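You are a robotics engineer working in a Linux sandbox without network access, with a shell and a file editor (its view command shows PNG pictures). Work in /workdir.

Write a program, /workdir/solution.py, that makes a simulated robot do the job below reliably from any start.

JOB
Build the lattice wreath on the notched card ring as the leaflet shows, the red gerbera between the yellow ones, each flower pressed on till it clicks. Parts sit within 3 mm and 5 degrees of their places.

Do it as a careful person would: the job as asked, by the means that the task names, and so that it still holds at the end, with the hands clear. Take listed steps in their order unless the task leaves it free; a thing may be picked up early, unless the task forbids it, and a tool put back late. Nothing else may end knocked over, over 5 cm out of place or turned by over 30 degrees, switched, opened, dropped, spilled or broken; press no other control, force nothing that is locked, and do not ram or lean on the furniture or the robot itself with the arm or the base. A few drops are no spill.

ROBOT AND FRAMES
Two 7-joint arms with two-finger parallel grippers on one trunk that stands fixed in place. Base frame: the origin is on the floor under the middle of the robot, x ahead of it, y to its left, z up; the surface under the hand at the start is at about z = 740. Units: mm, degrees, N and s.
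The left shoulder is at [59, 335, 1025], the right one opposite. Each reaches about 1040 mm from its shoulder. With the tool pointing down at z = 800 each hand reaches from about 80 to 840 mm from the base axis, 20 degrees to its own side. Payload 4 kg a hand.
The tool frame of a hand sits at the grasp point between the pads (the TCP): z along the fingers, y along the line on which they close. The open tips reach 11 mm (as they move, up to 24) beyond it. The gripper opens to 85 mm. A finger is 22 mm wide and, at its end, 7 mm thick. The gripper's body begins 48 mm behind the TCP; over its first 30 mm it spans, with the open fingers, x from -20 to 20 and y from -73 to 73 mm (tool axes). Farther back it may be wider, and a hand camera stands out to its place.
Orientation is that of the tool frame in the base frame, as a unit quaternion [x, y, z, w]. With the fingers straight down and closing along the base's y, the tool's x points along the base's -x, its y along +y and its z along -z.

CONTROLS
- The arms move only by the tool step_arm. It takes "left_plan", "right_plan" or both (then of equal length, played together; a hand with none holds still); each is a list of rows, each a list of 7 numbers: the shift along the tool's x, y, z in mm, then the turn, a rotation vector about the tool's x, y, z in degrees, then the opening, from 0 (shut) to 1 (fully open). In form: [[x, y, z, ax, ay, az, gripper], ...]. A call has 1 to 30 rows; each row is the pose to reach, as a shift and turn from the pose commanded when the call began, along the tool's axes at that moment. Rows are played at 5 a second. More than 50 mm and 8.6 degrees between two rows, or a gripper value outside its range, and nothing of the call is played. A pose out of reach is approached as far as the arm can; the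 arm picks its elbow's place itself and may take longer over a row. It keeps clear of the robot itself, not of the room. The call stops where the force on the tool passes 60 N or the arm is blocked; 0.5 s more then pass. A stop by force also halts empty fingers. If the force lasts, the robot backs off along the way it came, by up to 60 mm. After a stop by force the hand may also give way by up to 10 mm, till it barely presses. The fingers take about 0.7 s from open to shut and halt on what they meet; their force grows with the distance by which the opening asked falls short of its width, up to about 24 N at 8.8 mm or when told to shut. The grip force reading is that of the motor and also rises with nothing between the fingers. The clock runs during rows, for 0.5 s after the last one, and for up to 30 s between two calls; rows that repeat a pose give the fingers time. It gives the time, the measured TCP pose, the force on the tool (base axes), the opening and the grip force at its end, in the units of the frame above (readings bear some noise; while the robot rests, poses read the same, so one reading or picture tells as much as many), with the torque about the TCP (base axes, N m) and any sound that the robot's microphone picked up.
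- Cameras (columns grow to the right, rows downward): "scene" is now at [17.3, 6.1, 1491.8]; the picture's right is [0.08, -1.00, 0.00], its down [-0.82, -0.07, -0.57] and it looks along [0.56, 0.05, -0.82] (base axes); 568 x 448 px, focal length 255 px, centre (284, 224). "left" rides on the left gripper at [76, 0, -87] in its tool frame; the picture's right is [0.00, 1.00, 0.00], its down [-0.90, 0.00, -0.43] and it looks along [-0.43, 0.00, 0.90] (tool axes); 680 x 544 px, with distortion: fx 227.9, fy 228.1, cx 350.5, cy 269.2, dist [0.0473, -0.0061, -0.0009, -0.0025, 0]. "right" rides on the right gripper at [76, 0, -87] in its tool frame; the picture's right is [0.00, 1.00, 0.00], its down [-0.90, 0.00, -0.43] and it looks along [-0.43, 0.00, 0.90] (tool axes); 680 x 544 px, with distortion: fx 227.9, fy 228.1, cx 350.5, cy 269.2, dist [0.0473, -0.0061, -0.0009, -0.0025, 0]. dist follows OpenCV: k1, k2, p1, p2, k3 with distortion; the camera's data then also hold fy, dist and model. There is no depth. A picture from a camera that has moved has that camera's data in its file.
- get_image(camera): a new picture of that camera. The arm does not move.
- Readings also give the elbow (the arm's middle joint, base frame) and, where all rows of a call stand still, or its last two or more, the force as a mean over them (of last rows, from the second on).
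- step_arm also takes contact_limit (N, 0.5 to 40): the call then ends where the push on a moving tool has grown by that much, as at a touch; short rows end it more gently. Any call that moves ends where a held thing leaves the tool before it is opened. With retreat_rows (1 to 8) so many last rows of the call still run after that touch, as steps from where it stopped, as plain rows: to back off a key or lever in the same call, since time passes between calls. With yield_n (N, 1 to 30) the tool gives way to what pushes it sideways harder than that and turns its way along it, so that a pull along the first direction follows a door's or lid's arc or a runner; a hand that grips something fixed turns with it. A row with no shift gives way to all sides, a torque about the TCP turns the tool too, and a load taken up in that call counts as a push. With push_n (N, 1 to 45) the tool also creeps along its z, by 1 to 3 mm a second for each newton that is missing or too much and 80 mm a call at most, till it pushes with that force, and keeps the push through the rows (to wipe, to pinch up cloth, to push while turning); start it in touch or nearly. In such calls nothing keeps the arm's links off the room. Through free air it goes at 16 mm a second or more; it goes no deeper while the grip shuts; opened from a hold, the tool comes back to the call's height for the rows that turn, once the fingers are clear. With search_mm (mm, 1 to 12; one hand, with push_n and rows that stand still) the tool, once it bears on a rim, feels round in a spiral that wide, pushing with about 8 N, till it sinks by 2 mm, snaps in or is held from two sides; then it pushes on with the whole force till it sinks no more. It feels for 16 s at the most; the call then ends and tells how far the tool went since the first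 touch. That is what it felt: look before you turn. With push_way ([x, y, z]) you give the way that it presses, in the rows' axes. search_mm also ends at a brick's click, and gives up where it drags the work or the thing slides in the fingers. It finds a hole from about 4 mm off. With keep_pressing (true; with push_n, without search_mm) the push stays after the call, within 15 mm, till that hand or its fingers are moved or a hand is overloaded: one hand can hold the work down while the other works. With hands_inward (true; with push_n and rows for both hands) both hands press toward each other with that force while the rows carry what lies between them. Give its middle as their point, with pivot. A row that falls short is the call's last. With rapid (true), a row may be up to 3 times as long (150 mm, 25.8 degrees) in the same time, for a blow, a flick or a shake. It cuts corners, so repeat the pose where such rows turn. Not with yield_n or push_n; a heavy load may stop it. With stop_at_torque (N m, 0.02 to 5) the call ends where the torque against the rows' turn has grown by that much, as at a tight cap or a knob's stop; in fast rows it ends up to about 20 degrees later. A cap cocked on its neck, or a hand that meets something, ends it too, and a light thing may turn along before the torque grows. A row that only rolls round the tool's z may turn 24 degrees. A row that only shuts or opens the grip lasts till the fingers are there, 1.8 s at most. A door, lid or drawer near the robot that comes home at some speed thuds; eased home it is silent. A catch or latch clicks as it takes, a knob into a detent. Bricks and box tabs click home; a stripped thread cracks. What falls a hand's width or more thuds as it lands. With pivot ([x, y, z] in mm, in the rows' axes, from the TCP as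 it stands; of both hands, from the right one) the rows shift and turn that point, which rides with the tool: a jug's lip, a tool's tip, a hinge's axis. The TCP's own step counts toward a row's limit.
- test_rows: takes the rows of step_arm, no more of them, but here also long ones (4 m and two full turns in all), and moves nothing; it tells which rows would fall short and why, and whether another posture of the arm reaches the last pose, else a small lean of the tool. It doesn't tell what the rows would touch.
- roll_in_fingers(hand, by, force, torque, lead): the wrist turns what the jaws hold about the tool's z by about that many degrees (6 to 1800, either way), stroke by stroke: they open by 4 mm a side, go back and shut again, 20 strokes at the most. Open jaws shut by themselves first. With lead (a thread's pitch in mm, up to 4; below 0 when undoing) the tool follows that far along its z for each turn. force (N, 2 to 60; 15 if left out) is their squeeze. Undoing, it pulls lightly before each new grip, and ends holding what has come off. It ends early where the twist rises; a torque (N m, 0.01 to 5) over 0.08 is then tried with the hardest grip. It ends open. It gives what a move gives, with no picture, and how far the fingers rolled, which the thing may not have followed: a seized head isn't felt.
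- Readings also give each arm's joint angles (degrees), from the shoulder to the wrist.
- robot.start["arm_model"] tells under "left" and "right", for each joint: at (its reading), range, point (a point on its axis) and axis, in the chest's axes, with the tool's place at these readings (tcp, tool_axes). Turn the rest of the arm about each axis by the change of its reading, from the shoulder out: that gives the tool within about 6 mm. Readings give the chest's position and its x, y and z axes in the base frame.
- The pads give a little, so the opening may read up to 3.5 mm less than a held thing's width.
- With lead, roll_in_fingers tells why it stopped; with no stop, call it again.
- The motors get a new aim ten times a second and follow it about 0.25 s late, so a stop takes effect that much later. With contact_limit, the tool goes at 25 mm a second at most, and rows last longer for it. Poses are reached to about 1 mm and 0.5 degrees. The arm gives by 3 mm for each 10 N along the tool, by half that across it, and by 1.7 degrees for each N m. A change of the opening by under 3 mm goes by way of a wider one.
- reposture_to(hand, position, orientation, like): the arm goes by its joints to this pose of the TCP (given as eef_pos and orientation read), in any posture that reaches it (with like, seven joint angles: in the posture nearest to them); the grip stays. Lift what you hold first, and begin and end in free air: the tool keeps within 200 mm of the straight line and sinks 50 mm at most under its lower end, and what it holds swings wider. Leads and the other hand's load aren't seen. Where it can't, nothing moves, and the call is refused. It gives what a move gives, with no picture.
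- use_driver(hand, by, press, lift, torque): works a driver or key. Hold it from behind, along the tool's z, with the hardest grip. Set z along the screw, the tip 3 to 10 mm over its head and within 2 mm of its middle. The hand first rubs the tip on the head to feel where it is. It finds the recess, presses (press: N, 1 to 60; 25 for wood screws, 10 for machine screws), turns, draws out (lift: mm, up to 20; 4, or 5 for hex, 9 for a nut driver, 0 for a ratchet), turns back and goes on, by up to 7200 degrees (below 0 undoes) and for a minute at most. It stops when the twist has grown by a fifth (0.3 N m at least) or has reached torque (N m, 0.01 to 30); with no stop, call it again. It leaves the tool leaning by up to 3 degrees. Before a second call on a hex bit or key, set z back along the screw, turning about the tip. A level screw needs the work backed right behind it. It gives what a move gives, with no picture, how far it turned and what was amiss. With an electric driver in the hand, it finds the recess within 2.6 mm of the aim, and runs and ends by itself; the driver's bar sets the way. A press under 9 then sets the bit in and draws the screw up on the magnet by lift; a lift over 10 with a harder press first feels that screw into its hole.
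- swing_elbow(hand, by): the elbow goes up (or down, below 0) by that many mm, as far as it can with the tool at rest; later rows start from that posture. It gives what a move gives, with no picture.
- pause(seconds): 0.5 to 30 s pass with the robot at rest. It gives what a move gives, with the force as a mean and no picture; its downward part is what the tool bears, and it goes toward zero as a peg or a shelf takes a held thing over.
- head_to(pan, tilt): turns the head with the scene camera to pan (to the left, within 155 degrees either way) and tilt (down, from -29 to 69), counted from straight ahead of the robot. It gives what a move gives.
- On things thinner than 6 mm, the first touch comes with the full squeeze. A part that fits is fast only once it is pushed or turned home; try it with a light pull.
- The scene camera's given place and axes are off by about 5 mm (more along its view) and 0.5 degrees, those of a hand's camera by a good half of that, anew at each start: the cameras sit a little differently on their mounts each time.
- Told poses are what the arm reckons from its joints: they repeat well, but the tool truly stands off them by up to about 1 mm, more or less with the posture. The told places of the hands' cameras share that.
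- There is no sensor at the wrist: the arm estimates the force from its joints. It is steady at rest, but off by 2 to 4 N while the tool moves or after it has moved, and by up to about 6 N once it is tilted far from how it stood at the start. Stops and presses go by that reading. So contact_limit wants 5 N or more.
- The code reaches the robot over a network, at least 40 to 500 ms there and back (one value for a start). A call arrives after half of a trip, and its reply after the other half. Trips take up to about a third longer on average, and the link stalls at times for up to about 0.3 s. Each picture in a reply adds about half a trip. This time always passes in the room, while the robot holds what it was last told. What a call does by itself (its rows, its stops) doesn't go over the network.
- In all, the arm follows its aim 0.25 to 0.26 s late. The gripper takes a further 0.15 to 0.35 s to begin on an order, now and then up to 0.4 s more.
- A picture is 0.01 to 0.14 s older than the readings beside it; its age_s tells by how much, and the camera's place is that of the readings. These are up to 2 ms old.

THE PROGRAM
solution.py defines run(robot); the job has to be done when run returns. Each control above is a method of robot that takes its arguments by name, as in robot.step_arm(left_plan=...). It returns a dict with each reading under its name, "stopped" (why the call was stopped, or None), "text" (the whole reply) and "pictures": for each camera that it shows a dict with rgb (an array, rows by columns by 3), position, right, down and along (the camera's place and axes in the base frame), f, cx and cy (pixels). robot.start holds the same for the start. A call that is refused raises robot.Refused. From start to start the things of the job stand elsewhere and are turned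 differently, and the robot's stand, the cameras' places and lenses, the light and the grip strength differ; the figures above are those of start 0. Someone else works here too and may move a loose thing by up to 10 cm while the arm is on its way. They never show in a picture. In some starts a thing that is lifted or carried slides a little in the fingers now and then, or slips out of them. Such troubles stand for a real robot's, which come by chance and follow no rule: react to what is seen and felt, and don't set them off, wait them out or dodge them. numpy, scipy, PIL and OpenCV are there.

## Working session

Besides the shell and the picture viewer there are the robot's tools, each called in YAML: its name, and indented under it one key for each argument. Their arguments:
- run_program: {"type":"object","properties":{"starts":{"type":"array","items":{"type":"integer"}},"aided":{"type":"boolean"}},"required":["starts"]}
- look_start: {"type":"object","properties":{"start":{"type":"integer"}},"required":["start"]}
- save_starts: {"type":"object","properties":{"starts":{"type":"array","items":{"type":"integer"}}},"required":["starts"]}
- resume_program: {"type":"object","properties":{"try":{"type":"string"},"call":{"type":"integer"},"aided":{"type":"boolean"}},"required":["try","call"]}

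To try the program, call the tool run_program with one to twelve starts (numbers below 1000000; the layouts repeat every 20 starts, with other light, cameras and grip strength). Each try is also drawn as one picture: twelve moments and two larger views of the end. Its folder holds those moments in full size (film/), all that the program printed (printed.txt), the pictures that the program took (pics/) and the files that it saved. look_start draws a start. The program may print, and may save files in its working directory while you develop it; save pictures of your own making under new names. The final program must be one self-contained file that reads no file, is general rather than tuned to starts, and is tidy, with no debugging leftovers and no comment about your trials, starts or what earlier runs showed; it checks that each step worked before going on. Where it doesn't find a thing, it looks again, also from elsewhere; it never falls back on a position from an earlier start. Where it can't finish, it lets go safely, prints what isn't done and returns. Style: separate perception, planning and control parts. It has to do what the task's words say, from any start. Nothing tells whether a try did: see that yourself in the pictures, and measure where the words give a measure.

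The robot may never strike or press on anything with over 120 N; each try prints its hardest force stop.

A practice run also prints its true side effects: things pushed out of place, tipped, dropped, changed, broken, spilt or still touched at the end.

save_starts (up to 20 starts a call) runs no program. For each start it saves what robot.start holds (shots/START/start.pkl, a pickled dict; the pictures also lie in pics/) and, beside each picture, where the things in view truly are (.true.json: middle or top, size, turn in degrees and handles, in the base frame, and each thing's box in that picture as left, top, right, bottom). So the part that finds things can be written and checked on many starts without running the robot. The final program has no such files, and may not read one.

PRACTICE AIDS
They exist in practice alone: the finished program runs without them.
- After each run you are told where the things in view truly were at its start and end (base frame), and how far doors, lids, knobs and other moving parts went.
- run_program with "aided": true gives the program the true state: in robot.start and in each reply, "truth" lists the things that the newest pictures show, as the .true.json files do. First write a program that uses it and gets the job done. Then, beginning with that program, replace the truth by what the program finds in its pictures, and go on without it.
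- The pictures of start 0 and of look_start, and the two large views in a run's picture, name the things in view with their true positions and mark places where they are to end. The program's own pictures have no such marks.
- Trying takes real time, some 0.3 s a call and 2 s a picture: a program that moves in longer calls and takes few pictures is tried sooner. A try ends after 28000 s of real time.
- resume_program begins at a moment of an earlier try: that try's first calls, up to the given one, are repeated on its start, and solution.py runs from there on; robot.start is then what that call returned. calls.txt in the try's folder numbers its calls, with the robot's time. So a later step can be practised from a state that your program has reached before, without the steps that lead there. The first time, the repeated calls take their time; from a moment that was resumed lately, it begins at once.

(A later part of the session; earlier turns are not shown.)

```bash
cd /workdir && cat src/e_plan.py src/f_control.py
```

```text
# ======================================================================================
# Planning: tool poses for looking, gripping and placing
# ======================================================================================

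STICK_OPENING, FERN_OPENING, PLAIT_OPENING = 20.0, 32.0, 50.0
TRAVEL_HEIGHT = 108.0               # of the TCP: what it holds then clears the flowers
SURVEY_HEIGHT = 250.0
SURVEY_PLACES = [(470, -250), (640, -330), (560, 30), (470, 330), (470, -520), (620, 300),
                 (400, 0), (470, 560)]


def tool_pose(place, yaw, lean=np.zeros(3)):
    """The tool pointing down; at yaw zero its camera is on the robot's side."""
    return Frame(np.array(place, float), turn(lean) @ turn(UP * yaw) @ TOOL_DOWN)


def yaw_and_lean(pose):
    axis = np.cross(-UP, pose.axes[:, 2])
    lean = unit(axis) * np.degrees(np.arctan2(np.linalg.norm(axis), -pose.axes[2, 2]))
    return angle_of(-(turn(-lean) @ pose.axes)[:, 0]), lean


def shoulder(hand):
    return SHOULDER * [1, SIDE[hand], 1]


def stretch(hand, pose):
    """How far the wrist would be from the shoulder."""
    return float(np.linalg.norm(pose([0, 0, -WRIST_TO_TCP]) - shoulder(hand)))


def twist(hand, pose):
    """The last joint's share of the yaw, from one end of its range; 180 is the middle."""
    outward = angle_of(pose.origin - shoulder(hand))
    return (SIDE[hand] * (yaw_and_lean(pose)[0] - outward) + 20) % 360 - 20


def unwound_yaw(hand, pose):
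    """The pose's yaw, counted so that turning between two never crosses the joint's stop."""
    return angle_of(pose.origin - shoulder(hand)) + SIDE[hand] * twist(hand, pose)


def strain(hand, pose):
    """A cost: near zero for an easy pose, a thousand and more for one out of reach."""
    reach, off_middle = stretch(hand, pose), abs(twist(hand, pose) - 170)
    return (1000.0 * (reach > ARM_SPAN) + 0.3 * max(0, reach - 640) + 0.3 * max(0, 300 - reach)
            + 1.5 * max(0, off_middle - 140) + 3 * np.linalg.norm(yaw_and_lean(pose)[1]))


def within_reach(hand, pose, pivot, axis=None):
    """The pose, leant about the pivot by as little as brings it within the arm's reach."""
    if axis is None:
        axis = unit(np.cross(UP, pose.origin - shoulder(hand)))
    handle = Frame(pivot, np.eye(3))
    for angle in sorted(np.arange(-30.0, 31), key=abs):
        leant = handle.moved(0, axis * angle) @ handle.inverse() @ pose
        if stretch(hand, leant.moved(UP * 30)) < ARM_SPAN - 4:
            return leant
    return pose


def look_pose(hand, eye, height, yaw):
    """The tool at this height with its camera over the point eye, or as near as it gets."""
    pose = tool_pose(at_height(eye + heading(yaw) * CAMERA_PLACE[0], height), yaw)
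    return within_reach(hand, pose, pose.origin)


def survey_pose(hand, place):
    yaw = 90.0 * SIDE[hand]
    return look_pose(hand, at_height(place, 0) - heading(yaw) * 40, SURVEY_HEIGHT, yaw)


def rest_pose(hand):
    return tool_pose(at_height([380, 500 * SIDE[hand]], SURVEY_HEIGHT), 90.0 * SIDE[hand])


def nearer_hand(place):
    return "left" if place[1] > 0 else "right"


def calibration_poses(hand, middle):
    """Views of the ring from all round, near and far."""
    outward = angle_of(middle - shoulder(hand))
    poses = []
    for turned, height, ahead in ((45, 150, 30), (110, 85, -25), (170, 170, 35),
                                  (230, 85, -25), (295, 130, 20)):
        yaw = outward + SIDE[hand] * turned
        poses.append(tool_pose(at_height(middle + heading(yaw) * ahead, height), yaw))
    return poses


def inspection_poses(hand, part, yaw):
    """Two poses from which to measure a part: to its side, and over it."""
    back, height = (55.0, 125.0) if part.kind in STICK_LENGTH else (40.0, 85.0)
    eye = part.place - heading(yaw) * back
    sides = [look_pose(hand, eye + heading(yaw) * 30 + heading(yaw + way) * 0.75 * height,
                       height, yaw) for way in (-90, 90)]
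    return (min(sides, key=lambda pose: strain(hand, pose) + 0.2 * pose.origin[0]),
            look_pose(hand, eye, height, yaw))


@dataclass
class Grasp:
    pose: Frame
    opening: float                  # on the way in
    width: float                    # once the fingers hold the part
    cost: float


def finger_clutter(view, pose, width, opening):
    """The share of the place where the open fingers will come down that isn't bare table."""
    across = np.arange(width / 2 + 3, opening / 2 + 11)
    points = [[[x, y, tip_reach(width) - 4] for x in range(-14, 15, 2)] for y in (*across, *-across)]
    bare, clear = view.sample(pose(points), view.bare, view.clear)
    return float((clear - bare).mean())


def grasp_at(hand, tips, yaw, width, opening, view=None, may_roll=True):
    """The grasp that has the finger tips at this point once they hold the part."""
    upright = tool_pose(tips + UP * tip_reach(width), yaw)
    poses = [within_reach(hand, upright, tips, upright.axes[:, 1])]
    if may_roll:
        poses.append(within_reach(hand, upright, tips))
    costs = [strain(hand, pose) + 300 * abs(pose.axes[2, 1]) for pose in poses]
    pose = poses[int(np.argmin(costs))]
    dip = 6 * abs(pose.axes[2, 0]) + (width / 2 + 7) * abs(pose.axes[2, 1])
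    pose = pose.moved(UP * max(0, TABLE + dip - tips[2]))
    clutter = finger_clutter(view, pose, width, opening) if view else 0
    return Grasp(pose, opening, width, min(costs) + 200 * clutter)


def plan_grasp(hand, part, view=None, yaw_now=None):
    """The easiest grasp of a stick, fern or flower; the view shows what is in the way."""
    if part.kind in STICK_LENGTH:
        # Off the middle, so that one end shows under the hand's camera.
        spare = part.length / 2 - STICK_LENGTH[part.kind] / 2
        options = [(part.frame([way * (offset + spare), 0, 0]) - UP * 3.3,
                    angle_of(-way * part.frame.axes[:, 0]), 0.5 * offset)
                   for way in (1, -1) for offset in (21, 30, 40, 50, 60, 70)]
        width, opening = 2 * STICK_RADIUS, STICK_OPENING
    elif part.kind == "fern":
        # By the collar, with the leaf under the hand's camera.
        options = [(part.frame(UP * 4.5) - UP * 3, part.frame.yaw + 180, 0)]
        width, opening = 2 * COLLAR_RADIUS, FERN_OPENING
    else:
        options = [(part.place + UP * 8, yaw, 0) for yaw in np.arange(0, 360, 15.0)]
        width = 2 * FLOWER_RADIUS[part.kind]
        opening = width + 16
    grasps = []
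    for tips, yaw, cost in options:
        grasp = grasp_at(hand, tips, yaw, width, opening, view)
        grasp.cost += cost + 0.02 * abs(twist(hand, grasp.pose) - 100)
        if yaw_now is not None:
            grasp.cost += 0.05 * abs(wrap(yaw - yaw_now))
        grasps.append(grasp)
    return min(grasps, key=lambda grasp: grasp.cost)


def plan_plait_grasp(hand, plait, ring, view):
    """A grasp across the plait's rim, on the side of the ring that faces this arm."""
    grasps = []
    for angle in np.arange(0, 360, 7.5):
        if np.abs(wrap(angle - np.array(PEG_ANGLES))).min() < 12:
            continue
        tips = plait(heading(angle) * PEG_CIRCLE + UP * 2.5)
        for way in (-90, 90):
            grasp = grasp_at(hand, tips, plait.yaw + angle + way, PLAIT_WIDTH, PLAIT_OPENING,
                             view, may_roll=False)
            grasp.cost += (strain(hand, ring @ plait.inverse() @ grasp.pose)
                           + 0.3 * abs(wrap(ring.yaw + angle - 135 * SIDE[hand]))
                           + 0.02 * abs(twist(hand, grasp.pose) - 100))
            grasps.append(grasp)
    return min(grasps, key=lambda grasp: grasp.cost)


def observer_pose(hand, ring, holder):
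    """Where the free hand watches the eyelets that are far from the holding hand."""
    pegs = ring(PEGS)
    far = pegs[level_distance(pegs, holder.origin) > 150].mean(axis=0) - ring.origin
    return look_pose(hand, ring.origin + unit(far) * 75, 135, angle_of(far))


def held_frame(tool, part):
    """A part's frame in the tool, once the pads have centred it and squared it up."""
    held = tool.inverse() @ part.frame
    if part.kind == "plait":
        return held
    if part.kind in STICK_LENGTH:
        along = held.axes[:, 0] * np.sign(held.axes[0, 0])
        pitch, spin = np.degrees(np.arctan2(-along[2], along[0])), 0.0
    else:
        pitch = np.degrees(np.arctan2(-held.axes[0, 2], -held.axes[2, 2]))
        spin = -held.yaw if part.kind == "fern" else 0.0
    return Frame(held.origin * [1, 0, 1], turn([0, pitch, 0]) @ turn([180, 0, 0]) @ turn(UP * spin))


def easiest_spin(hand, place, held, spins, tool_now):
    """Of the turns that leave a part in the same place, the one the arm likes best."""
    def cost(spin):
        pose = place @ Frame.level([0, 0, 0], spin) @ held.inverse()
        return strain(hand, pose) + 0.05 * abs(twist(hand, pose) - twist(hand, tool_now))
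    return Frame.level([0, 0, 0], min(spins, key=cost))


def fern_seat(peg):
    return Frame.level(PEGS[peg] + UP * (RING_HEIGHT + PLAIT_HEIGHT),
                       PEG_ANGLES[peg] + FERN_TURNS[peg])


def flower_seat(peg):
    """Turned so that the hand's camera is over the lattice."""
    return Frame.level(PEGS[peg] + UP * FLOWER_SEAT, PEG_ANGLES[peg] + 180)


def free_place(view, hands, near, ring, room=72.0):
    """A bare spot on the table that these hands reach with ease, or None."""
    grid = view.footprint(0, 0.25)
    bare = ndimage.median_filter(view.sample(grid.points, view.bare), 2) > 0.5
    good = ndimage.distance_transform_edt(np.pad(bare, 1))[1:-1, 1:-1] > room * grid.scale
    good &= level_distance(grid.points, ring.origin) > RING_OUTER
    for hand in hands:
        good &= np.abs(level_distance(grid.points, shoulder(hand)) - 480) < 170
    spots = grid.points[good]
    return spots[level_distance(spots, near).argmin()] if len(spots) else None


# ======================================================================================
# Control: one arm with its gripper and camera
# ======================================================================================

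class Setback(Exception):
    """A step didn't work; it is worth another look and another try."""


class Unfinished(Exception):
    """The job can't go on."""


class Arm:
    READING_NOISE = np.diag([0.45] * 3 + [0.25] * 3) ** 2
    TOUCH_FORCE = 7.0

    def __init__(self, robot, hand):
        self.robot, self.hand, self.reply = robot, hand, robot.start
        self.mount, self.height_error = np.zeros(6), 0.0
        self.opening = FULL_OPENING
        self.held = None            # the part in the fingers, its frame in the tool's axes
        self.grasp = None
        self.heard = ""
        self._restart_aim()

    @property
    def measured(self):
        place = np.array(self.reply[f"{self.hand}_eef_pos"]) - UP * self.height_error
        return Frame(place, Rotation.from_quat(self.reply[f"{self.hand}_orientation"]).as_matrix())

    @property
    def width(self):
        return float(np.clip(self.reply[f"{self.hand}_gripper_width"], 0, FULL_OPENING))

    @property
    def yaw(self):
        return yaw_and_lean(self.aim)[0]

    def _restart_aim(self):
        self.aim, self._doubt = self.measured, self.READING_NOISE.copy()

    def _advance_aim(self, pose, settled):
        """Rows count from the commanded pose, which isn't told: a filter keeps track of it."""
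        carry = np.eye(6)
        carry[:3, 3:] = np.cross(np.eye(3), np.radians(pose.origin - self.aim.origin)).T
        self._doubt = carry @ self._doubt @ carry.T + 0.01 * self.READING_NOISE
        self.aim = pose
        if not settled:
            return
        error = np.r_[self.measured.origin - pose.origin,
                      turn_vector(self.measured.axes @ pose.axes.T)]
        if np.abs(error).max() < 2.5:
            gain = self._doubt @ np.linalg.inv(self._doubt + self.READING_NOISE)
            self.aim = pose.moved(*np.split(gain @ error, 2))
            self._doubt = self._doubt - gain @ self._doubt

    def _play(self, poses, free=True, **options):
        """Plays poses as rows. Gives why the arm stopped early, or None."""
        while poses:
            turns = [np.linalg.norm(turn_vector(self.aim.axes.T @ p.axes)) for p in poses[:30]]
            count = next((k for k, angle in enumerate(turns) if angle > 165), len(turns))
            batch, poses = poses[:count], poses[count:]
            steps = [self.aim.inverse() @ pose for pose in batch]
            rows = [[*map(float, step.origin), *map(float, turn_vector(step.axes)),
                     self.opening / FULL_OPENING] for step in steps]
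            self.reply = self.robot.step_arm(**{f"{self.hand}_plan": rows}, **options)
            self.heard += str(self.reply.get("heard") or "")
            if self.reply["stopped"]:
                self._restart_aim()
                return self.reply["stopped"]
            self._advance_aim(batch[-1], free and not poses)
        return None

    def _path(self, waypoints, step):
        poses, start = [], self.aim
        for end in waypoints:
            a, b = (np.r_[p.origin, unwound_yaw(self.hand, p), yaw_and_lean(p)[1]]
                    for p in (start, end))
            if abs(b[3] - a[3]) > 350:
                b[3] = a[3] + wrap(b[3] - a[3])
            count = max(1, np.linalg.norm(b[:3] - a[:3]) / step, np.linalg.norm(b[3:] - a[3:]) / 7.6)
            poses += [tool_pose(v[:3], v[3], v[4:])
                      for v in np.linspace(a, b, int(np.ceil(count)) + 1)[1:]]
            start = end
        return poses

    def move(self, *waypoints, step=45.0):
        """Straight moves through free air."""
        poses = self._path(waypoints, step)
        stopped = self._play(poses + poses[-1:])
        self.check_hold()
        if stopped:
            raise Setback(stopped)

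    def raised(self, pose, height):
        lifted = pose.moved(UP * max(0, TABLE + height - pose.origin[2]))
        return within_reach(self.hand, lifted, lifted.origin)

    def travel(self, pose, opening=None, height=TRAVEL_HEIGHT):
        """Up, across and down to a pose; an empty hand takes this opening on the way."""
        if opening is not None:
            self.opening = opening
        over = [self.raised(p, height) for p in (self.aim, pose) if p.origin[2] < TABLE + height - 3]
        self.move(*over, pose, step=35.0 if self.held else 45.0)

    def feel(self, pose, force=TOUCH_FORCE):
        """Goes slowly to a pose, or till it meets something. Gives how far short it ended."""
        self._play(self._path([pose], 4.5), free=False, contact_limit=force)
        return float(self.measured.origin[2] - pose.origin[2])

    def set_fingers(self, opening):
        self.opening = opening
        self._play([self.aim], free=False)

    def look(self):
        picture = self.robot.get_image(camera=self.hand)["pictures"][self.hand]
        return View(picture, self.mount, self.height_error, self.width)

    def touch_table(self, place):
        """Feels for the table with shut fingers, and counts heights from there."""
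        contact = tool_pose(at_height(place, tip_reach(0)), self.yaw)
        self.travel(contact.moved(UP * 25), opening=0.0)
        self.feel(contact.moved(-UP * 25))
        if not self.reply["stopped"]:
            raise Setback("the table isn't where it should be")
        error = self.measured.origin[2] - contact.origin[2]
        self.height_error += error
        self.aim = self.aim.moved(-UP * error)

    def pick(self, part, grasp):
        """Comes down on a part, grips it and checks that it is between the fingers."""
        self.opening = grasp.opening
        self.move(self.raised(grasp.pose, grasp.pose.origin[2] - TABLE + 55),
                  grasp.pose.moved(UP * 22), step=35.0)
        if self.feel(grasp.pose) > 3.5:
            raise Setback("something is under the fingers")
        self.set_fingers(0.0)
        if abs(self.width - grasp.width) > 3.5:
            gripped = self.width
            self.set_fingers(grasp.opening)
            raise Setback(f"the fingers closed to {gripped:.0f} mm, not {grasp.width:.0f}")
        self.held, self.grasp = Part(part.kind, held_frame(self.measured, part)), grasp
        self.move(self.aim.moved(UP * 25), step=12.0)

    def check_hold(self):
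        if self.held and self.width < 0.5 * self.grasp.width:
            self.held = None
            raise Setback("it slipped out of the fingers")

    def release(self):
        """Opens the fingers and takes them straight up."""
        self.held = None
        self.set_fingers(self.grasp.opening)
        self.move(self.aim.moved(UP * 35), step=18.0)
```

```bash
cd /workdir && cat src/g_job.py src/dev.py tmp/tl.py tmp/cam.py
```

```text
# ======================================================================================
# The job
# ======================================================================================

TRIES = 7
FINDERS = {"short": find_sticks, "long": find_sticks, "fern": find_ferns,
           **dict.fromkeys(FLOWER_RADIUS, find_flowers)}


def same_part(a, b):
    if FINDERS[a.kind] is not FINDERS[b.kind]:
        return False
    if a.kind in STICK_LENGTH:
        return (abs(wrap(a.frame.yaw - b.frame.yaw, 180)) < 8
                and min(segment_distance(a.place, *b.ends), segment_distance(b.place, *a.ends)) < 12)
    return level_distance(a.place, b.place) < 25


class Job:
    def __init__(self, robot):
        self.robot = robot
        self.arms = {hand: Arm(robot, hand) for hand in SIDE}
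        self.ring = None
        self.filled = []            # the slots that have their stick
        self.plait_on = False
        self.ferns, self.flowers = [], []       # the pegs that have theirs
        self.loose = []             # parts that were seen lying about
        self.last_seen = None       # where the part that is being worked on was last

    # ----- the steps, in the leaflet's order -------------------------------------------

    def build(self):
        for hand in SIDE:
            self.attempt(f"the set-up of the {hand} hand", self.set_up, hand)
        for slot in SLOTS:
            self.attempt(f"a {slot.kind} stick", self.lay_stick, slot)
        self.attempt("the plait", self.lay_plait)
        while len(self.ferns) < len(FERN_TURNS):
            self.attempt("a fern", self.add_fern)
        for peg, colour in FLOWER_COLOURS.items():
            self.attempt(f"a {colour} flower", self.add_flower, peg)

    def attempt(self, what, step, *arguments):
        self.last_seen = None
        for _ in range(TRIES):
            try:
                return step(*arguments)
            except (Setback, self.robot.Refused) as trouble:
                print(f"Trouble with {what}: {trouble}")
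                self.empty_hands()
        raise Unfinished(f"{what} failed {TRIES} times")

    def missing(self):
        counts = {"sticks": len(SLOTS) - len(self.filled), "plait": 1 - self.plait_on,
                  "ferns": len(FERN_TURNS) - len(self.ferns),
                  "flowers": len(FLOWER_COLOURS) - len(self.flowers)}
        return ", ".join(f"{count} {name}" for name, count in counts.items() if count)

    # ----- hands -----------------------------------------------------------------------

    def rest(self, hand):
        arm, pose = self.arms[hand], rest_pose(hand)
        if np.linalg.norm(arm.aim.origin - pose.origin) > 20:
            arm.travel(pose)

    def use(self, hand):
        """This hand's arm, with the other one out of the way."""
        for other in SIDE:
            if other != hand:
                self.rest(other)
        return self.arms[hand]

    def empty_hands(self):
        """Puts what a hand still holds back where it was taken from."""
        for arm in self.arms.values():
            if arm.held:
                try:
                    self.put_down(arm, arm.grasp.pose)
                except (Setback, self.robot.Refused) as trouble:
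                    print(f"Trouble putting it back: {trouble}")

    @staticmethod
    def put_down(arm, pose):
        arm.travel(pose.moved(UP * 30))
        arm.feel(pose.moved(UP * 0.5))
        arm.release()

    # ----- finding things --------------------------------------------------------------

    def overviews(self, near):
        """Views from high over the table, beginning at the given place."""
        places = sorted(SURVEY_PLACES, key=lambda place: level_distance(place, near[:2]))
        for place in [near] + [p for p in places if level_distance(p, near[:2]) > 60]:
            arm = self.use(nearer_hand(place))
            arm.travel(survey_pose(arm.hand, place), FULL_OPENING)
            yield arm.look()

    def find_hoop(self, rough):
        """The middle of the plait, which is rough, or of the smooth card ring."""
        def views():
            for hand in SIDE:
                self.rest(hand)
            self.robot.head_to(pan=10, tilt=55)
            yield View(self.robot.get_image(camera="scene")["pictures"]["scene"])
            yield from self.overviews(np.array(SURVEY_PLACES[2]))

        for view in views():
            for middle, roughness in find_hoops(view):
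                if (roughness > 0.028) == rough:
                    return middle
        raise Setback("it is nowhere to be seen")

    def remember(self, parts):
        for part in parts:
            if self.is_built_in(part):
                continue
            twins = [other for other in self.loose if same_part(part, other)]
            if all(part.length > other.length - 15 for other in twins):
                self.loose = [other for other in self.loose if other not in twins] + [part]

    def is_built_in(self, part):
        if part.kind in STICK_LENGTH:
            return any(same_part(part, Part(slot.kind, self.ring @ slot.frame, 200))
                       for slot in self.filled)
        pegs = self.ferns if part.kind == "fern" else self.flowers
        return any(level_distance(self.ring(PEGS[peg]), part.place) < 30 for peg in pegs)

    def candidates(self, kind):
        """The loose parts of a kind; looks for them if none is known or one went astray."""
        def known():
            return [part for part in self.loose if part.kind == kind]

        if self.last_seen is None and known():
            return known()
        usual = {find_sticks: 0, find_ferns: 2, find_flowers: 3}[FINDERS[kind]]
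        near = np.array(SURVEY_PLACES[usual]) if self.last_seen is None else self.last_seen
        for view in self.overviews(near):
            self.remember(FINDERS[kind](view))
            if known():
                return known()
        raise Setback("none is to be seen")

    def inspect(self, arm, guess):
        """Measures a part from close by. Gives it and the two views."""
        self.loose = [part for part in self.loose if not same_part(part, guess)]
        self.last_seen = guess.place
        yaw = yaw_and_lean(plan_grasp(arm.hand, guess).pose)[0]
        side, over = inspection_poses(arm.hand, guess, yaw)
        arm.travel(side, FULL_OPENING)
        aside = arm.look()
        arm.move(over)
        above = arm.look()
        measure = {find_sticks: measure_stick, find_ferns: measure_fern,
                   find_flowers: measure_flower}[FINDERS[guess.kind]]
        part = measure(above, aside, guess)
        if not part:
            raise Setback("it isn't where it was seen")
        return part, above, aside

    def watch_ring(self, arm):
        """Takes a picture, and the ring's place from it."""
        view = arm.look()
        fit = locate_ring(view, self.ring, self.filled, covered=len(self.filled) == len(SLOTS))
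        if not fit:
            raise Setback("the ring isn't where it was")
        self.ring = Frame.level(at_height(fit[0](UP * 15), 0), fit[0].yaw)
        return view

    # ----- step 1: the ring ------------------------------------------------------------

    def set_up(self, hand):
        """Finds the ring, feels the table in it, and learns how the hand's camera sits."""
        guess, self.ring = self.ring or Frame.level(self.find_hoop(rough=False), 0), None
        arm = self.use(hand)
        arm.travel(calibration_poses(hand, guess.origin)[0], FULL_OPENING)
        fit = locate_ring(arm.look(), guess, slack=30, search=True)
        if not fit:
            raise Setback("the ring doesn't show from close by")
        arm.touch_table(fit[0].origin)
        views = []
        for pose in calibration_poses(hand, fit[0].origin):
            arm.travel(pose, FULL_OPENING, height=85)
            views.append(arm.look())
        result = calibrate_mount(views, guess)
        if not result:
            raise Setback("the views of the ring don't agree")
        arm.mount, ring = result
        for view in views:
            view.camera = view.mounted(arm.mount)
        self.ring = turn_to_pegs(views, ring)

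    # ----- steps 2 and 3: the lattice --------------------------------------------------

    def fetch_stick(self, kind):
        """Picks up a stick of this kind, first taking off any fern that lies on it."""
        for _ in range(TRIES):
            def cost(choice):
                hand, stick = choice
                return (plan_grasp(hand, stick).cost + 20 * (hand == "left")
                        + 0.5 * level_distance(stick.place, self.ring.origin))

            hand, guess = min(((hand, stick) for stick in self.candidates(kind) for hand in SIDE),
                              key=cost)
            arm = self.use(hand)
            stick, above, aside = self.inspect(arm, guess)
            covered = covered_points(above, stick)
            ferns = [fern for view in (above, aside) if len(covered) > 2
                     for fern in find_ferns(view) if segment_distance(covered, *fern.ends).min() < 22]
            if stick.kind == kind and not ferns:
                arm.pick(stick, plan_grasp(hand, stick, above, arm.yaw))
                return arm
            self.remember([stick])
            if ferns:
                self.set_aside(arm, ferns[0], [hand])
            self.last_seen = None
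        raise Setback("none lies free")

    def lay_stick(self, slot):
        arm = self.fetch_stick(slot.kind)
        seat = slot.frame @ easiest_spin(arm.hand, self.ring @ slot.frame, arm.held.frame,
                                         (0, 180), arm.aim)
        half = STICK_LENGTH[slot.kind] / 2
        # First held back, so that its end shows against the table inside the ring.
        waiting = self.ring @ seat @ Frame.level([0, 0, 62], 0) @ arm.held.frame.inverse()
        eye, end = waiting(CAMERA_PLACE), (waiting @ arm.held.frame)([half, 0, 0])
        behind = eye + (end - eye) * (eye[2] - TABLE - LAYER_HEIGHT[0]) / (eye[2] - end[2])
        along = (self.ring @ seat).axes[:, 0]
        arm.travel(waiting.moved(along * (1.5 * NOTCH_PITCH - (behind - self.ring.origin) @ along)),
                   height=90)
        self.last_seen = self.ring.origin
        view = self.watch_ring(arm)
        reach = held_stick_end(view, Part(slot.kind, view.tool @ arm.held.frame))
        if reach is None:
            raise Setback("its end doesn't show")
        arm.held.frame = arm.held.frame @ Frame.level([reach - half, 0, 0], 0)
        seated = self.ring @ seat @ arm.held.frame.inverse()
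        arm.move(seated.moved(UP * 58), seated.moved(UP * 22), step=30.0)
        if arm.feel(seated.moved(UP * 1.2)) > 2.5:
            raise Setback("it doesn't go into its notches")
        arm.release()
        place = self.ring @ seat
        sides = [place([15, way * 115, 0]) for way in (-1, 1)]
        eye = min(sides, key=lambda p: level_distance(p, self.ring.origin)
                  + 0.1 * level_distance(p, shoulder(arm.hand)))
        arm.travel(look_pose(arm.hand, eye, 110, arm.yaw), 0.0, height=90)
        if not stick_is_seated(self.watch_ring(arm), self.ring, slot):
            raise Setback("it doesn't lie in its notches")
        self.filled.append(slot)

    # ----- step 4: the plait -----------------------------------------------------------

    def fetch_plait(self):
        middle = self.find_hoop(rough=True)
        arm = self.use(nearer_hand(middle))
        arm.travel(survey_pose(arm.hand, middle), FULL_OPENING)
        overview = arm.look()
        plait = find_plait(overview, middle)
        if not plait:
            raise Setback("its eyelets don't show")
        grasp = plan_plait_grasp(arm.hand, plait, self.ring, overview)
        yaw = yaw_and_lean(grasp.pose)[0]
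        eye = (plait.origin + grasp.pose.origin) / 2 - heading(yaw) * 20
        arm.travel(look_pose(arm.hand, eye, 130, yaw))
        closer = arm.look()
        found = [find_eyelets(view, plait, 8) for view in (overview, closer)]
        sightings = [(local, view.camera.origin, point)
                     for view, eyelets in zip((overview, closer), found) for local, point in eyelets]
        plait, miss = fit_plait(sightings, plait, plait.origin, [0.01, 0.01, 0.3, 1, 1, 0.01])
        if len(found[1]) < 2 or miss > 2.5:
            raise Setback("it isn't where it was seen")
        arm.pick(Part("plait", plait), plan_plait_grasp(arm.hand, plait, self.ring, overview))
        return arm

    def eyelet_sightings(self, arm, plait, reach):
        """The eyelets in a new picture, in the axes of the ring as that picture shows it."""
        view = self.watch_ring(arm)
        to_ring = self.ring.inverse()
        return [(local, to_ring(view.camera.origin), to_ring(point))
                for local, point in find_eyelets(view, plait, reach)], view

    def lay_plait(self):
        arm = self.fetch_plait()
        observer = next(other for other in self.arms.values() if other is not arm)
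        seat = Frame.level(UP * RING_HEIGHT, 0)

        def tool_at(height):
            return self.ring @ Frame.level(UP * height, 0) @ arm.held.frame.inverse()

        observer.travel(observer_pose(observer.hand, self.ring, tool_at(0)), FULL_OPENING)
        self.watch_ring(observer)
        arm.travel(tool_at(PEG_HEIGHT + 16), height=100)
        for _ in range(6):
            far, _ = self.eyelet_sightings(observer, arm.aim @ arm.held.frame, 12)
            near, view = self.eyelet_sightings(arm, arm.aim @ arm.held.frame, 12)
            if len(far) < 2:
                raise Setback("its eyelets don't show over the ring")
            tool = self.ring.inverse() @ view.tool
            plait, _ = fit_plait(far + near, tool @ arm.held.frame, tool([0, 0, 18]),
                                 [0.1, 0.1, 0.5, 0.3, 0.3, 0.05])
            arm.held.frame = tool.inverse() @ plait
            if level_distance(plait(PEGS), PEGS).max() < 1.0 and plait.tilt < 0.8:
                break
            arm.move(tool_at(PEG_HEIGHT + 12), tool_at(PEG_HEIGHT + 7), step=5.0)
        if arm.feel(tool_at(RING_HEIGHT + 1.5)) > 4:
            raise Setback("it doesn't go onto the pegs")
        arm.release()
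        if len(self.eyelet_sightings(observer, self.ring @ seat, 2)[0]) < 2:
            raise Setback("it doesn't lie on the ring")
        self.plait_on = True

    # ----- step 5: the ferns -----------------------------------------------------------

    def set_aside(self, arm, guess, hands):
        """Moves a fern to a bare spot that the given hands reach."""
        spots = (free_place(view, hands, guess.place, self.ring)
                 for view in self.overviews(guess.place))
        spot = next((spot for spot in spots if spot is not None), None)
        if spot is None:
            raise Setback("there is no room to put a fern down")
        fern, above, _ = self.inspect(self.use(arm.hand), guess)
        arm.pick(fern, plan_grasp(arm.hand, fern, above))
        back = Frame.level([-45, 0, 0], 0)
        place = Frame.level(spot + UP, 0)
        place = place @ easiest_spin(arm.hand, place, arm.held.frame @ back.inverse(),
                                     np.arange(0, 360, 15), arm.aim) @ back
        self.put_down(arm, place @ arm.held.frame.inverse())
        self.remember([Part("fern", place)])

    def add_fern(self):
        def cost(choice):
            hand, fern, peg = choice
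            grasp = plan_grasp(hand, fern)
            seated = plan_grasp(hand, Part("fern", self.ring @ fern_seat(peg).moved(UP * 20)))
            return 2 * grasp.cost + seated.cost + 0.05 * level_distance(self.arms[hand].aim.origin,
                                                                        self.ring.origin)

        hand, guess, peg = min(((hand, fern, peg) for fern in self.candidates("fern")
                                for hand in SIDE for peg in FERN_TURNS if peg not in self.ferns),
                               key=cost)
        arm, seat = self.use(hand), fern_seat(peg)
        fern, above, _ = self.inspect(arm, guess)
        arm.pick(fern, plan_grasp(hand, fern, above))

        def tool_at(lift):
            return self.ring @ seat.moved(UP * lift) @ arm.held.frame.inverse()

        arm.travel(tool_at(36))
        self.last_seen = arm.aim.origin
        view = self.watch_ring(arm)
        fern = view.tool @ arm.held.frame
        top, score = find_collar(view, Frame(fern(UP * COLLAR_HEIGHT), fern.axes), 8)
        fern, match = fit_leaf([view], fern.moved(top - fern(UP * COLLAR_HEIGHT)), False)
        if score < 0.1 or match < 0.15:
            raise Setback("it doesn't show between the fingers")
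        arm.held.frame = view.tool.inverse() @ fern
        arm.move(tool_at(30), tool_at(23), step=7.0)
        if arm.feel(tool_at(1.5)) > 4:
            raise Setback("it doesn't go onto its peg")
        arm.release()
        arm.travel(look_pose(hand, (self.ring @ seat)([45, 0, 0]), 110, arm.yaw), FULL_OPENING)
        view = self.watch_ring(arm)
        fern, match = fit_leaf([view], self.ring @ seat, False)
        if match < 0.15 or abs(wrap(fern.yaw - (self.ring @ seat).yaw)) > 3:
            raise Setback("it doesn't lie as it should")
        self.ferns.append(peg)

    # ----- step 6: the flowers ---------------------------------------------------------

    def add_flower(self, peg):
        colour = FLOWER_COLOURS[peg]

        def cost(choice):
            hand, flower = choice
            seated = Part(colour, self.ring @ flower_seat(peg))
            return 2 * plan_grasp(hand, flower).cost + plan_grasp(hand, seated).cost

        hand, guess = min(((hand, flower) for flower in self.candidates(colour) for hand in SIDE),
                          key=cost)
        arm = self.use(hand)
        flower, above, _ = self.inspect(arm, guess)
        arm.pick(flower, plan_grasp(hand, flower, above, arm.yaw))
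        seat = flower_seat(peg) @ easiest_spin(hand, self.ring @ flower_seat(peg), arm.held.frame,
                                               np.arange(-60, 61, 15), arm.aim)

        def tool_at(lift):
            return self.ring @ seat.moved(UP * lift) @ arm.held.frame.inverse()

        arm.travel(tool_at(28))
        self.last_seen = arm.aim.origin
        view = self.watch_ring(arm)
        flower = view.tool @ arm.held.frame
        petals = Frame(flower(UP * PETAL_HEIGHT), flower.axes)
        middle, score = flower_middle(view, colour, petals, 10)
        if score < 0.25:
            raise Setback("it doesn't show between the fingers")
        arm.held.frame = view.tool.inverse() @ flower.moved(middle - petals.origin)
        arm.move(tool_at(21), tool_at(14), step=7.0)
        arm.heard = ""
        arm.feel(tool_at(-6), force=12.0)
        if not any(sound in arm.heard for sound in ("snap", "click")):
            raise Setback("it didn't click")
        arm.release()
        self.flowers.append(peg)


def run(robot):
    job = Job(robot)
    try:
        job.build()
        print("The wreath is built.")
    except Unfinished as reason:
        print(f"Stopped, as {reason}. Not in place: {job.missing()}.")
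    for hand in SIDE:
        job.rest(hand)


# ---------------- development only ----------------
import pickle as _pk, traceback as _tb, sys as _sys
np.set_printoptions(suppress=True, precision=2, linewidth=200)
_run = run
_LOG = []
class _Spy:
    def __init__(s, r): s.r = r; s.start = r.start; s.Refused = r.Refused; s.n = 0; s.truth = r.start.get('truth'); s.t = 0
    def __getattr__(s, k):
        def f(**kw):
            r = getattr(s.r, k)(**kw); s.n += 1; s.truth = r.get('truth'); s.t = r.get('clock', s.t)
            if r.get('stopped') or r.get('heard'): print(f'  #{s.n}', k, r.get('stopped'), r.get('heard'), [(r.get(h + '_eef_pos'), r.get(h + '_gripper_width')) for h in SIDE if h + '_plan' in kw])
            odd = {a: b for a, b in r.items() if a not in s.start and 'allow' not in a and 'mean' not in a and a not in ('taken', 'heard')}
            if odd: print(f'  #{s.n} ODD', odd)
            return r
        return f
def _true(kind, p):
    T = [t for t in (_S.truth or []) if kind in t['name']]
    if not T: return ''
    t = min(T, key=lambda t: np.linalg.norm(np.array(t['centre']) - p))
    return f"true-est {np.array(t['centre']) - p} yaw {t['yaw']} tilt {t['tilt']}"
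def _mid(k, f): return f({'fern': [46.5, 0, 4.5], 'plait': [0, 0, 7], 'short': [0, 0, 0], 'long': [0, 0, 0]}.get(k, [0, 0, 11]))
def _hook(c, name, after=None, before=None):
    o = getattr(c, name)
    def f(*a, **k):
        if before: before(*a)
        r = o(*a, **k)
        if after: after(r, *a)
        return r
    setattr(c, name, f)
def _look(v, arm):
    st = [f.name for f in _tb.extract_stack() if f.name not in ('f', '_look', 'run', 'build', 'attempt')][-3:]
    fr = lambda f: (f.origin, f.axes)
    _LOG.append(dict(n=_S.n, hand=arm.hand, told=v.told.origin + UP * arm.height_error, mount=arm.mount, he=arm.height_error, w=arm.width, where=st, truth=_S.truth,
                     ring=_J.ring and fr(_J.ring), filled=len(_J.filled), held=arm.held and (arm.held.kind, fr(arm.held.frame)), guess=getattr(_J, '_g', None)))
def _insp0(j, arm, g, *a): j._g = (g.kind, (g.frame.origin, g.frame.axes), g.length)
def _insp(r, j, arm, g, *a):
    p = r[0]; print(f'  #{_S.n} seen {arm.hand} {p.kind} {p.place} yaw {p.frame.yaw:.1f} tilt {p.frame.tilt:.1f} L {p.length:.1f}', _true(p.kind, _mid(p.kind, p.frame)))
def _held(tag, arm):
    if arm.held:
        f = arm.measured @ arm.held.frame; k = arm.held.kind
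        print(f'  #{_S.n} {tag} {k} in hand {arm.held.frame.origin} w {arm.width} off aim {arm.measured.origin - arm.aim.origin} yaw {f.yaw:.1f} tilt {f.tilt:.1f} tw {twist(arm.hand, arm.aim):.0f} q7 {arm.reply[arm.hand + "_joint angles"][6]}', _true(k, _mid(k, f)))
def _init(r, j, robot):
    global _J; _J = j
_hook(Arm, 'look', _look); _hook(Job, 'inspect', _insp, _insp0); _hook(Job, '__init__', _init)
_hook(Arm, 'pick', lambda r, arm, *a: _held('picked', arm)); _hook(Arm, 'release', before=lambda arm, *a: _held('release', arm))
_hook(Job, 'set_up', lambda r, j, h: print(f'  #{_S.n} mount', h, j.arms[h].mount, 'he %.2f' % j.arms[h].height_error))
_hook(Job, 'attempt', lambda r, j, what, *a: print(f'#{_S.n} t={_S.t} done {what}; ring {j.ring.origin[:2]} {j.ring.yaw:.2f}', _true('ring', j.ring(UP * 26))))
def run(robot):
    global _S
    _S = _Spy(robot)
    try: _run(_S)
    except Exception: print(_tb.format_exc())
    _pk.dump(_LOG, open('log.pkl', 'wb'))
    print(' ' * 3000)
import pickle,json,time,glob,os,sys
from sol import *
import sol
from cam import load,save,loadpic
np.set_printoptions(suppress=True,precision=2,linewidth=200)
def start(s):
    d=pickle.load(open(f'../shots/{s}/start.pkl','rb'));T={}
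    for c in ['scene','left','right']:
        for t in json.load(open(f'../shots/{s}/pics/000_{c}.true.json'))['things']: T[(t['name'],tuple(t['centre']))]=t
    return {c:View(p,opening=None if c=='scene' else 85) for c,p in d['pictures'].items()},list(T.values())
def named(T,n): return [t for t in T if n in t['name']]
def tile(I,n):
    I=[np.dstack([i]*3) if i.ndim==2 else i for i in I];I=[(np.clip(i,0,1)*255).astype(np.uint8) if i.dtype!=np.uint8 else i for i in I]
    I+=[I[0]*0]*(-len(I)%n);return np.vstack([np.hstack(I[i:i+n]) for i in range(0,len(I),n)])
import numpy as np, cv2, pickle
def proj(p,P):
    P=np.asarray(P,float); d=P-p['position']
    z=d@p['along']; x=d@p['right']/z; y=d@p['down']/z
    k=p.get('dist')
    if k is not None:
        r2=x*x+y*y; s=1+k[0]*r2+k[1]*r2*r2+k[4]*r2**3
        x,y=x*s+2*k[2]*x*y+k[3]*(r2+2*x*x), y*s+k[2]*(r2+2*y*y)+2*k[3]*x*y
        x=np.where((r2>4)|(z<=0),-99,x)
    return np.stack([p['cx']+p['f']*x,p['cy']+p.get('fy',p['f'])*y],-1)
def ray(p,uv):
    uv=np.asarray(uv,float).reshape(-1,1,2)
    K=np.array([[p['f'],0,p['cx']],[0,p.get('fy',p['f']),p['cy']],[0,0,1]])
    n=cv2.undistortPointsIter(uv,K,np.array(p.get('dist',np.zeros(5)),float),None,None,(3,50,1e-9)).reshape(-1,2)
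    return n[:,:1]*p['right']+n[:,1:]*p['down']+p['along']
def onz(p,uv,z):
    r=ray(p,uv); return p['position']+r*((z-p['position'][2])/r[:,2:])
def tri(obs):
    A=np.zeros((3,3));b=np.zeros(3)
    for p,uv in obs:
        r=ray(p,uv)[0]; r/=np.linalg.norm(r); M=np.eye(3)-np.outer(r,r); A+=M;b+=M@p['position']
    X=np.linalg.solve(A,b)
    return X,[ (proj(p,X)-uv).round(1) for p,uv in obs]
def plane(p,o,eu,ev,w,h,s):
    u,v=np.meshgrid((np.arange(int(w*s))/s-w/2),(np.arange(int(h*s))/s-h/2))
    P=np.array(o)+u[...,None]*np.array(eu)+v[...,None]*np.array(ev)
    m=proj(p,P).astype(np.float32)
    return cv2.remap(p['rgb'],m[...,0],m[...,1],cv2.INTER_CUBIC)
def ortho(p,c,w,h,s): return plane(p,c,[0,-1,0],[-1,0,0],w,h,s)
def load(f): return pickle.load(open(f,'rb'))['pic']
def save(f,im): cv2.imwrite(f,np.ascontiguousarray(im[:,:,::-1]) if im.ndim==3 else im)
def loadpic(f):
    import json
    p=json.load(open(f[:-4]+'.json'))
    for k in('position','right','down','along','dist'):
        if k in p:p[k]=np.array(p[k],float)
    p['rgb']=cv2.imread(f)[:,:,::-1].copy(); return p
```

```bash
cd /workdir && ls runs/008_start0 runs/008_start0/pics | head -100; cut -c1-260 runs/008_start0/printed.txt | head -90; cat runs/008_start0/pics/*0_right.json | head -30
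```

```text
runs/008_start0:
calls.txt
film
film.png
log.pkl
pics
printed.txt
solution.py

runs/008_start0/pics:
000_left.json
000_left.png
000_right.json
000_right.png
000_scene.json
000_scene.png
005_scene.json
005_scene.png
007_left.json
007_left.png
012_left.json
012_left.png
015_left.json
015_left.png
017_left.json
017_left.png
020_left.json
020_left.png
022_left.json
022_left.png
026_right.json
026_right.png
031_right.json
031_right.png
034_right.json
034_right.png
036_right.json
036_right.png
039_right.json
039_right.png
041_right.json
041_right.png
044_right.json
044_right.png
046_right.json
046_right.png
049_right.json
049_right.png
056_right.json
056_right.png
064_right.json
064_right.png
066_right.json
066_right.png
069_right.json
069_right.png
076_right.json
076_right.png
079_right.json
079_right.png
081_right.json
081_right.png
085_right.json
085_right.png
087_right.json
087_right.png
095_right.json
095_right.png
097_right.json
097_right.png
099_right.json
099_right.png
107_right.json
107_right.png
109_right.json
109_right.png
111_right.json
111_right.png
115_right.json
115_right.png
117_right.json
117_right.png
124_right.json
124_right.png
126_right.json
126_right.png
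129_right.json
129_right.png
132_right.json
132_right.png
134_right.json
134_right.png
137_right.json
137_right.png
139_right.json
139_right.png
146_right.json
146_right.png
148_right.json
148_right.png
  #8 step_arm stopped in row 8 (left hand): the force on the tool changed by as much as was asked; the commanded pose now lies on the row's line, as far along as the tool got None [([394.2, 48.5, 764.2], 0.0)]
  #8 ODD {'stopped in row 8 (left hand)': "the force on the tool changed by as much as was asked; the commanded pose now lies on the row's line, as far along as the tool got"}
  #18 mount left [ 0.53  1.19  5.26 -0.15  0.27  0.17] he 0.22
#18 t=28.9 done the set-up of the left hand; ring [397.5   50.25] 0.01 true-est [-0.5  -0.25  0.  ] yaw -90.0 tilt 0
  #23 step_arm stopped in row 8 (right hand): the force on the tool changed by as much as was asked; the commanded pose now lies on the row's line, as far along as the tool got None [([397.6, 50.5, 764.7], 0.0)]
  #23 ODD {'stopped in row 8 (right hand)': "the force on the tool changed by as much as was asked; the commanded pose now lies on the row's line, as far along as the tool got"}
  #33 mount right [-0.05  3.45 -4.39  0.21 -0.1  -0.05] he 0.72
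#33 t=57.1 done the set-up of the right hand; ring [397.07  50.1 ] 0.15 true-est [-0.07 -0.1   0.  ] yaw -90.0 tilt 0
  #39 seen right long [ 367.31 -151.69  757.58] yaw 1.1 tilt 0.2 L 267.1 true-est [-1.31 -2.31 -0.58] yaw 1.0 tilt 0
  #43 picked long in hand [-22.05  -0.    21.06] w 6.8 off aim [ 0.44 -0.03 -0.16] yaw -178.7 tilt 0.3 tw 31 q7 129.6 true-est [-1.3  -0.2  -0.28] yaw 1.0 tilt 0
  #47 release long in hand [-20.08   0.    21.06] w 6.8 off aim [0.57 0.47 0.66] yaw 90.0 tilt 0.1 tw 140 q7 44.2 true-est [-0.5  -1.76 -1.39] yaw -90.0 tilt 0
#51 t=87.7 done a long stick; ring [397.34  50.36] 0.09 true-est [-0.34 -0.36  0.  ] yaw -90.0 tilt 0
  #55 seen right long [ 365.   -175.43  761.87] yaw 0.8 tilt 1.7 L 263.3 true-est [ 1.   -3.57 -4.87] yaw 1.0 tilt 0
Trouble with a long stick: the fingers closed to 0 mm, not 7
  #65 seen right short [ 376.23 -126.19  758.33] yaw 1.4 tilt 0.8 L 204.0 true-est [  -8.23 -166.81   -1.33] yaw 1.0 tilt 0
  #70 seen right long [ 365.65 -181.83  761.84] yaw 0.6 tilt 1.8 L 262.5 true-est [ 1.35 -3.17 -4.84] yaw 1.0 tilt 0
Trouble with a long stick: the fingers closed to 0 mm, not 7
  #80 seen right long [ 369.95 -188.68  762.97] yaw 0.3 tilt 0.4 L 258.7 true-est [-2.95 -3.32 -5.97] yaw 1.0 tilt 0
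Trouble with a long stick: the fingers closed to 0 mm, not 7
  #90 seen right short [ 374.89 -130.32  757.83] yaw 1.0 tilt 1.0 L 200.5 true-est [  -6.89 -166.68   -0.83] yaw 0.0 tilt 0
  #95 seen right long [ 365.83 -185.9   762.11] yaw 0.3 tilt 1.9 L 263.4 true-est [ 1.17 -3.1  -5.11] yaw 0.0 tilt 0
Trouble with a long stick: the fingers closed to 0 mm, not 7
  #105 seen right short [ 378.97 -128.17  757.63] yaw 0.8 tilt 0.5 L 207.5 true-est [ -10.97 -166.83   -0.63] yaw 0.0 tilt 0
  #110 seen right short [ 439.19 -186.68  753.09] yaw 0.5 tilt 4.4 L 132.2 true-est [ -71.19 -108.32    3.91] yaw 0.0 tilt 0
  #114 seen right long [ 365.63 -210.92  761.24] yaw 0.1 tilt 2.2 L 264.0 true-est [ 2.37 -3.08 -4.24] yaw 0.0 tilt 0
Trouble with a long stick: the fingers closed to 0 mm, not 7
  #124 seen right long [ 360.69 -136.05  757.61] yaw 0.5 tilt 0.4 L 251.4 true-est [ 7.31 -4.95 -0.61] yaw 0.0 tilt 0
  #128 picked long in hand [-14.93  -0.    20.94] w 6.8 off aim [ 0.53 -0.2  -0.38] yaw -179.7 tilt 0.4 tw 34 q7 154.4 true-est [ 6.51 -0.73 -0.02] yaw 0.0 tilt 0
  #132 release long in hand [-20.59   0.    20.89] w 6.8 off aim [0.37 0.14 0.01] yaw 89.8 tilt 0.1 tw 137 q7 66.3 true-est [-0.07 -2.42 -0.69] yaw -90.0 tilt 0
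#136 t=216.6 done a long stick; ring [397.16  50.06] -0.04 true-est [-0.16 -1.06  0.  ] yaw -90.0 tilt 0
  #140 seen right short [ 437.35 -190.2   756.75] yaw -0.1 tilt 0.4 L 128.8 true-est [ -69.35 -108.8     0.25] yaw 0.0 tilt 0
  #144 seen right long [ 365.88 -213.97  762.06] yaw -0.3 tilt 2.2 L 263.4 true-est [ 2.12 -4.03 -5.06] yaw 0.0 tilt 0
Trouble with a long stick: the fingers closed to 0 mm, not 7
  #154 seen right short [ 437.93 -187.48  757.85] yaw 0.0 tilt 0.4 L 126.0 true-est [ -69.93 -108.52   -0.85] yaw 0.0 tilt 0
  #158 seen right short [ 437.45 -214.75  758.1 ] yaw 0.0 tilt 0.2 L 127.3 true-est [-69.45 -81.25  -1.1 ] yaw 0.0 tilt 0
  #162 seen right long [ 366.86 -238.41  760.72] yaw -0.3 tilt 1.4 L 264.0 true-est [ 1.14 -3.59 -3.72] yaw 0.0 tilt 0
Trouble with a long stick: the fingers closed to 0 mm, not 7
  #172 seen right short [ 441.44 -184.62  753.11] yaw 0.1 tilt 4.4 L 128.3 true-est [ -73.44 -108.38    3.89] yaw 0.0 tilt 0
  #176 seen right short [ 438.79 -211.58  758.34] yaw 0.1 tilt 0.2 L 125.7 true-est [-70.79 -81.42  -1.34] yaw 0.0 tilt 0
  #180 seen right long [ 365.88 -235.34  760.52] yaw -0.2 tilt 2.1 L 265.2 true-est [ 2.12 -3.66 -3.52] yaw 0.0 tilt 0
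Trouble with a long stick: the fingers closed to 0 mm, not 7
  #190 seen right long [ 369.62 -169.39  760.24] yaw -0.1 tilt 0.0 L 264.3 true-est [-0.62 -3.61 -3.24] yaw 0.0 tilt 45
  #194 picked long in hand [-21.47   0.    20.99] w 6.5 off aim [ 0.04 -0.22  0.1 ] yaw -179.9 tilt 0.3 tw 30 q7 153.4 true-est [-1.02 -0.57 -3.34] yaw 0.0 tilt 44
  #198 release long in hand [-20.3    0.    20.99] w 6.5 off aim [ 0.32 -0.34  1.95] yaw 89.9 tilt 0.1 tw 144 q7 58.1 true-est [-0.34 -0.57 -2.62] yaw -90.0 tilt 44
#202 t=302.6 done a long stick; ring [397.09  49.61] -0.09 true-est [-0.09 -0.61  0.  ] yaw -90.0 tilt 0
Trouble with a short stick: it isn't where it was seen
  #209 ODD {'right hand out of reach, approached as far as the arm can': 'row 7 (row 7: joint 4 at its end (1 is at the shoulder); short by 38.0 mm and 0.0 degrees)'}
Trouble with a short stick: it isn't where it was seen
  #218 seen right short [ 637.49 -186.36  741.74] yaw -68.4 tilt 1.6 L 234.7 true-est [-2.49  3.36  1.26] yaw 111.0 tilt 0
  #224 seen right fern [ 642.87 -133.8   751.67] yaw -169.5 tilt 9.0 L 0.0 true-est [-0.02  0.3   0.16] yaw -169.0 tilt 7
Trouble with a short stick: something is under the fingers
  #232 seen right long [ 461.63 -236.13  747.67] yaw 90.1 tilt 0.1 L 265.0 true-est [-93.63  12.13   9.33] yaw 0.0 tilt 0
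  #236 seen right short [ 637.3  -185.63  742.04] yaw -68.5 tilt 1.5 L 234.3 true-est [-2.3   2.63  0.96] yaw 111.0 tilt 0
  #242 seen right fern [ 642.87 -133.66  751.42] yaw -169.5 tilt 9.0 L 0.0 true-est [-0.02  0.16  0.41] yaw -169.0 tilt 7
Trouble with a short stick: something is under the fingers
  #250 seen right short [ 637.24 -185.41  741.91] yaw -68.5 tilt 1.4 L 234.4 true-est [-2.24  2.41  1.09] yaw 111.0 tilt 0
  #256 seen right fern [ 643.21 -133.72  751.88] yaw -169.5 tilt 10.5 L 0.0 true-est [-0.45  0.2   1.17] yaw -169.0 tilt 7
Trouble with a short stick: something is under the fingers
  #264 seen right short [ 638.09 -184.46  740.57] yaw -68.8 tilt 0.0 L 234.4 true-est [-3.09  1.46  2.43] yaw 111.0 tilt 0
  #270 seen right fern [ 643.18 -133.6   750.77] yaw -169.2 tilt 10.5 L 0.0 true-est [-0.46  0.28  2.28] yaw -169.0 tilt 7
Trouble with a short stick: something is under the fingers
  #278 seen right short [ 637.35 -185.28  741.94] yaw -68.5 tilt 1.3 L 233.7 true-est [-2.35  2.28  1.06] yaw 111.0 tilt 0
  #284 seen right fern [ 643.21 -133.78  752.  ] yaw -169.2 tilt 10.5 L 0.0 true-est [-0.48  0.47  1.05] yaw -169.0 tilt 7
Trouble with a short stick: something is under the fingers
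Stopped, as a short stick failed 7 times. Not in place: 7 sticks, 1 plait, 4 ferns, 5 flowers.
                                                                                                                                                                                                                                                                    
{"position": [361.6, -140.6, 1133.5], "right": [-0.0017, 1.0, -0.0004], "down": [0.9015, 0.0017, 0.433], "along": [0.433, 0.0003, -0.9015], "f": 227.9, "cx": 350.5, "cy": 269.2, "fy": 228.1, "dist": [0.0473, -0.0061, -0.0009, -0.0025, 0], "model": "radial", "age_s": 0.121}{"position": [311.9, -144.9, 952.4], "right": [-0.0001, 1.0, -0.0013], "down": [0.9021, 0.0007, 0.4315], "along": [0.4315, -0.0011, -0.9021], "f": 227.9, "cx": 350.5, "cy": 269.2, "fy": 228.1, "dist": [0.0473, -0.0061, -0.0009, -0.0025, 0], "model": "radial", "age_s": 0.136}{"position": [392.6, -125.7, 952.8], "right": [0.0048, -1.0, 0.0026], "down": [-0.9035, -0.0032, 0.4285], "along": [-0.4285, -0.0044, -0.9035], "f": 227.9, "cx": 350.5, "cy": 269.2, "fy": 228.1, "dist": [0.0473, -0.0061, -0.0009, -0.0025, 0], "model": "radial", "age_s": 0.118}{"position": [393.0, -147.0, 952.6], "right": [-0.0026, -1.0, 0.0019], "down": [-0.9024, 0.0032, 0.4308], "along": [-0.4307, -0.0006, -0.9024], "f": 227.9, "cx": 350.5, "cy": 269.2, "fy": 228.1, "dist": [0.0473, -0.0061, -0.0009, -0.0025, 0], "model": "radial", "age_s": 0.135}{"position": [392.1, -143.6, 952.9], "right": [0.0006, -1.0, -0.0003], "down": [-0.9031, -0.0007, 0.4295], "along": [-0.4295, 0.0001, -0.9031], "f": 227.9, "cx": 350.5, "cy": 269.2, "fy": 228.1, "dist": [0.0473, -0.0061, -0.0009, -0.0025, 0], "model": "radial", "age_s": 0.138}{"position": [497.2, -184.3, 952.9], "right": [0.0051, -1.0, 0.0007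], "down": [-0.9032, -0.0043, 0.4293], "along": [-0.4293, -0.0028, -0.9032], "f": 227.9, "cx": 350.5, "cy": 269.2, "fy": 228.1, "dist": [0.0473, -0.0061, -0.0009, -0.0025, 0], "model": "radial", "age_s": 0.12}{"position": [637.2, -138.4, 928.1], "right": [-0.202, 0.9794, 0.0051], "down": [0.886, 0.1805, 0.4271], "along": [0.4175, 0.0909, -0.9041], "f": 227.9, "cx": 350.5, "cy": 269.2, "fy": 228.1, "dist": [0.0473, -0.0061, -0.0009, -0.0025, 0], "model": "radial", "age_s": 0.126}{"position": [576.6, -188.3, 968.0], "right": [0.9371, 0.3489, -0.0072], "down": [0.3186, -0.847, 0.4255], "along": [0.1424, -0.401, -0.9049], "f": 227.9, "cx": 350.5, "cy": 269.2, "fy": 228.1, "dist": [0.0473, -0.0061, -0.0009, -0.0025, 0], "model": "radial", "age_s": 0.136}{"position": [678.0, -90.8, 1092.9], "right": [0.9999, -0.0099, -0.0048], "down": [-0.0068, -0.9056, 0.424], "along": [-0.0085, -0.4239, -0.9056], "f": 227.9, "cx": 350.5, "cy": 269.2, "fy": 228.1, "dist": [0.0473, -0.0061, -0.0009, -0.0025, 0], "model": "radial", "age_s": 0.115}{"position": [575.3, -189.0, 967.6], "right": [0.9333, 0.3589, -0.0024], "down": [0.3258, -0.8443, 0.4255], "along": [0.1507, -0.3979, -0.9049], "f": 227.9, "cx": 350.5, "cy": 269.2, "fy": 228.1, "dist": [0.0473, -0.0061, -0.0009, -0.0025, 0], "model": "radial", "age_s": 0.124}{"position": [677.1, -90.8, 1093.0], "right": [1.0, -0.0074, -0.0055], "down": [-0.0044, -0.9061, 0.423], "along": [-0.008, -0.423, -0.9061], "f": 227.9, "cx": 350.5, "cy": 269.2, "fy": 228.1, "dist": [0.0473, -0.0061, -0.0009, -0.0025, 0], "model": "radial", "age_s": 0.126}
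```

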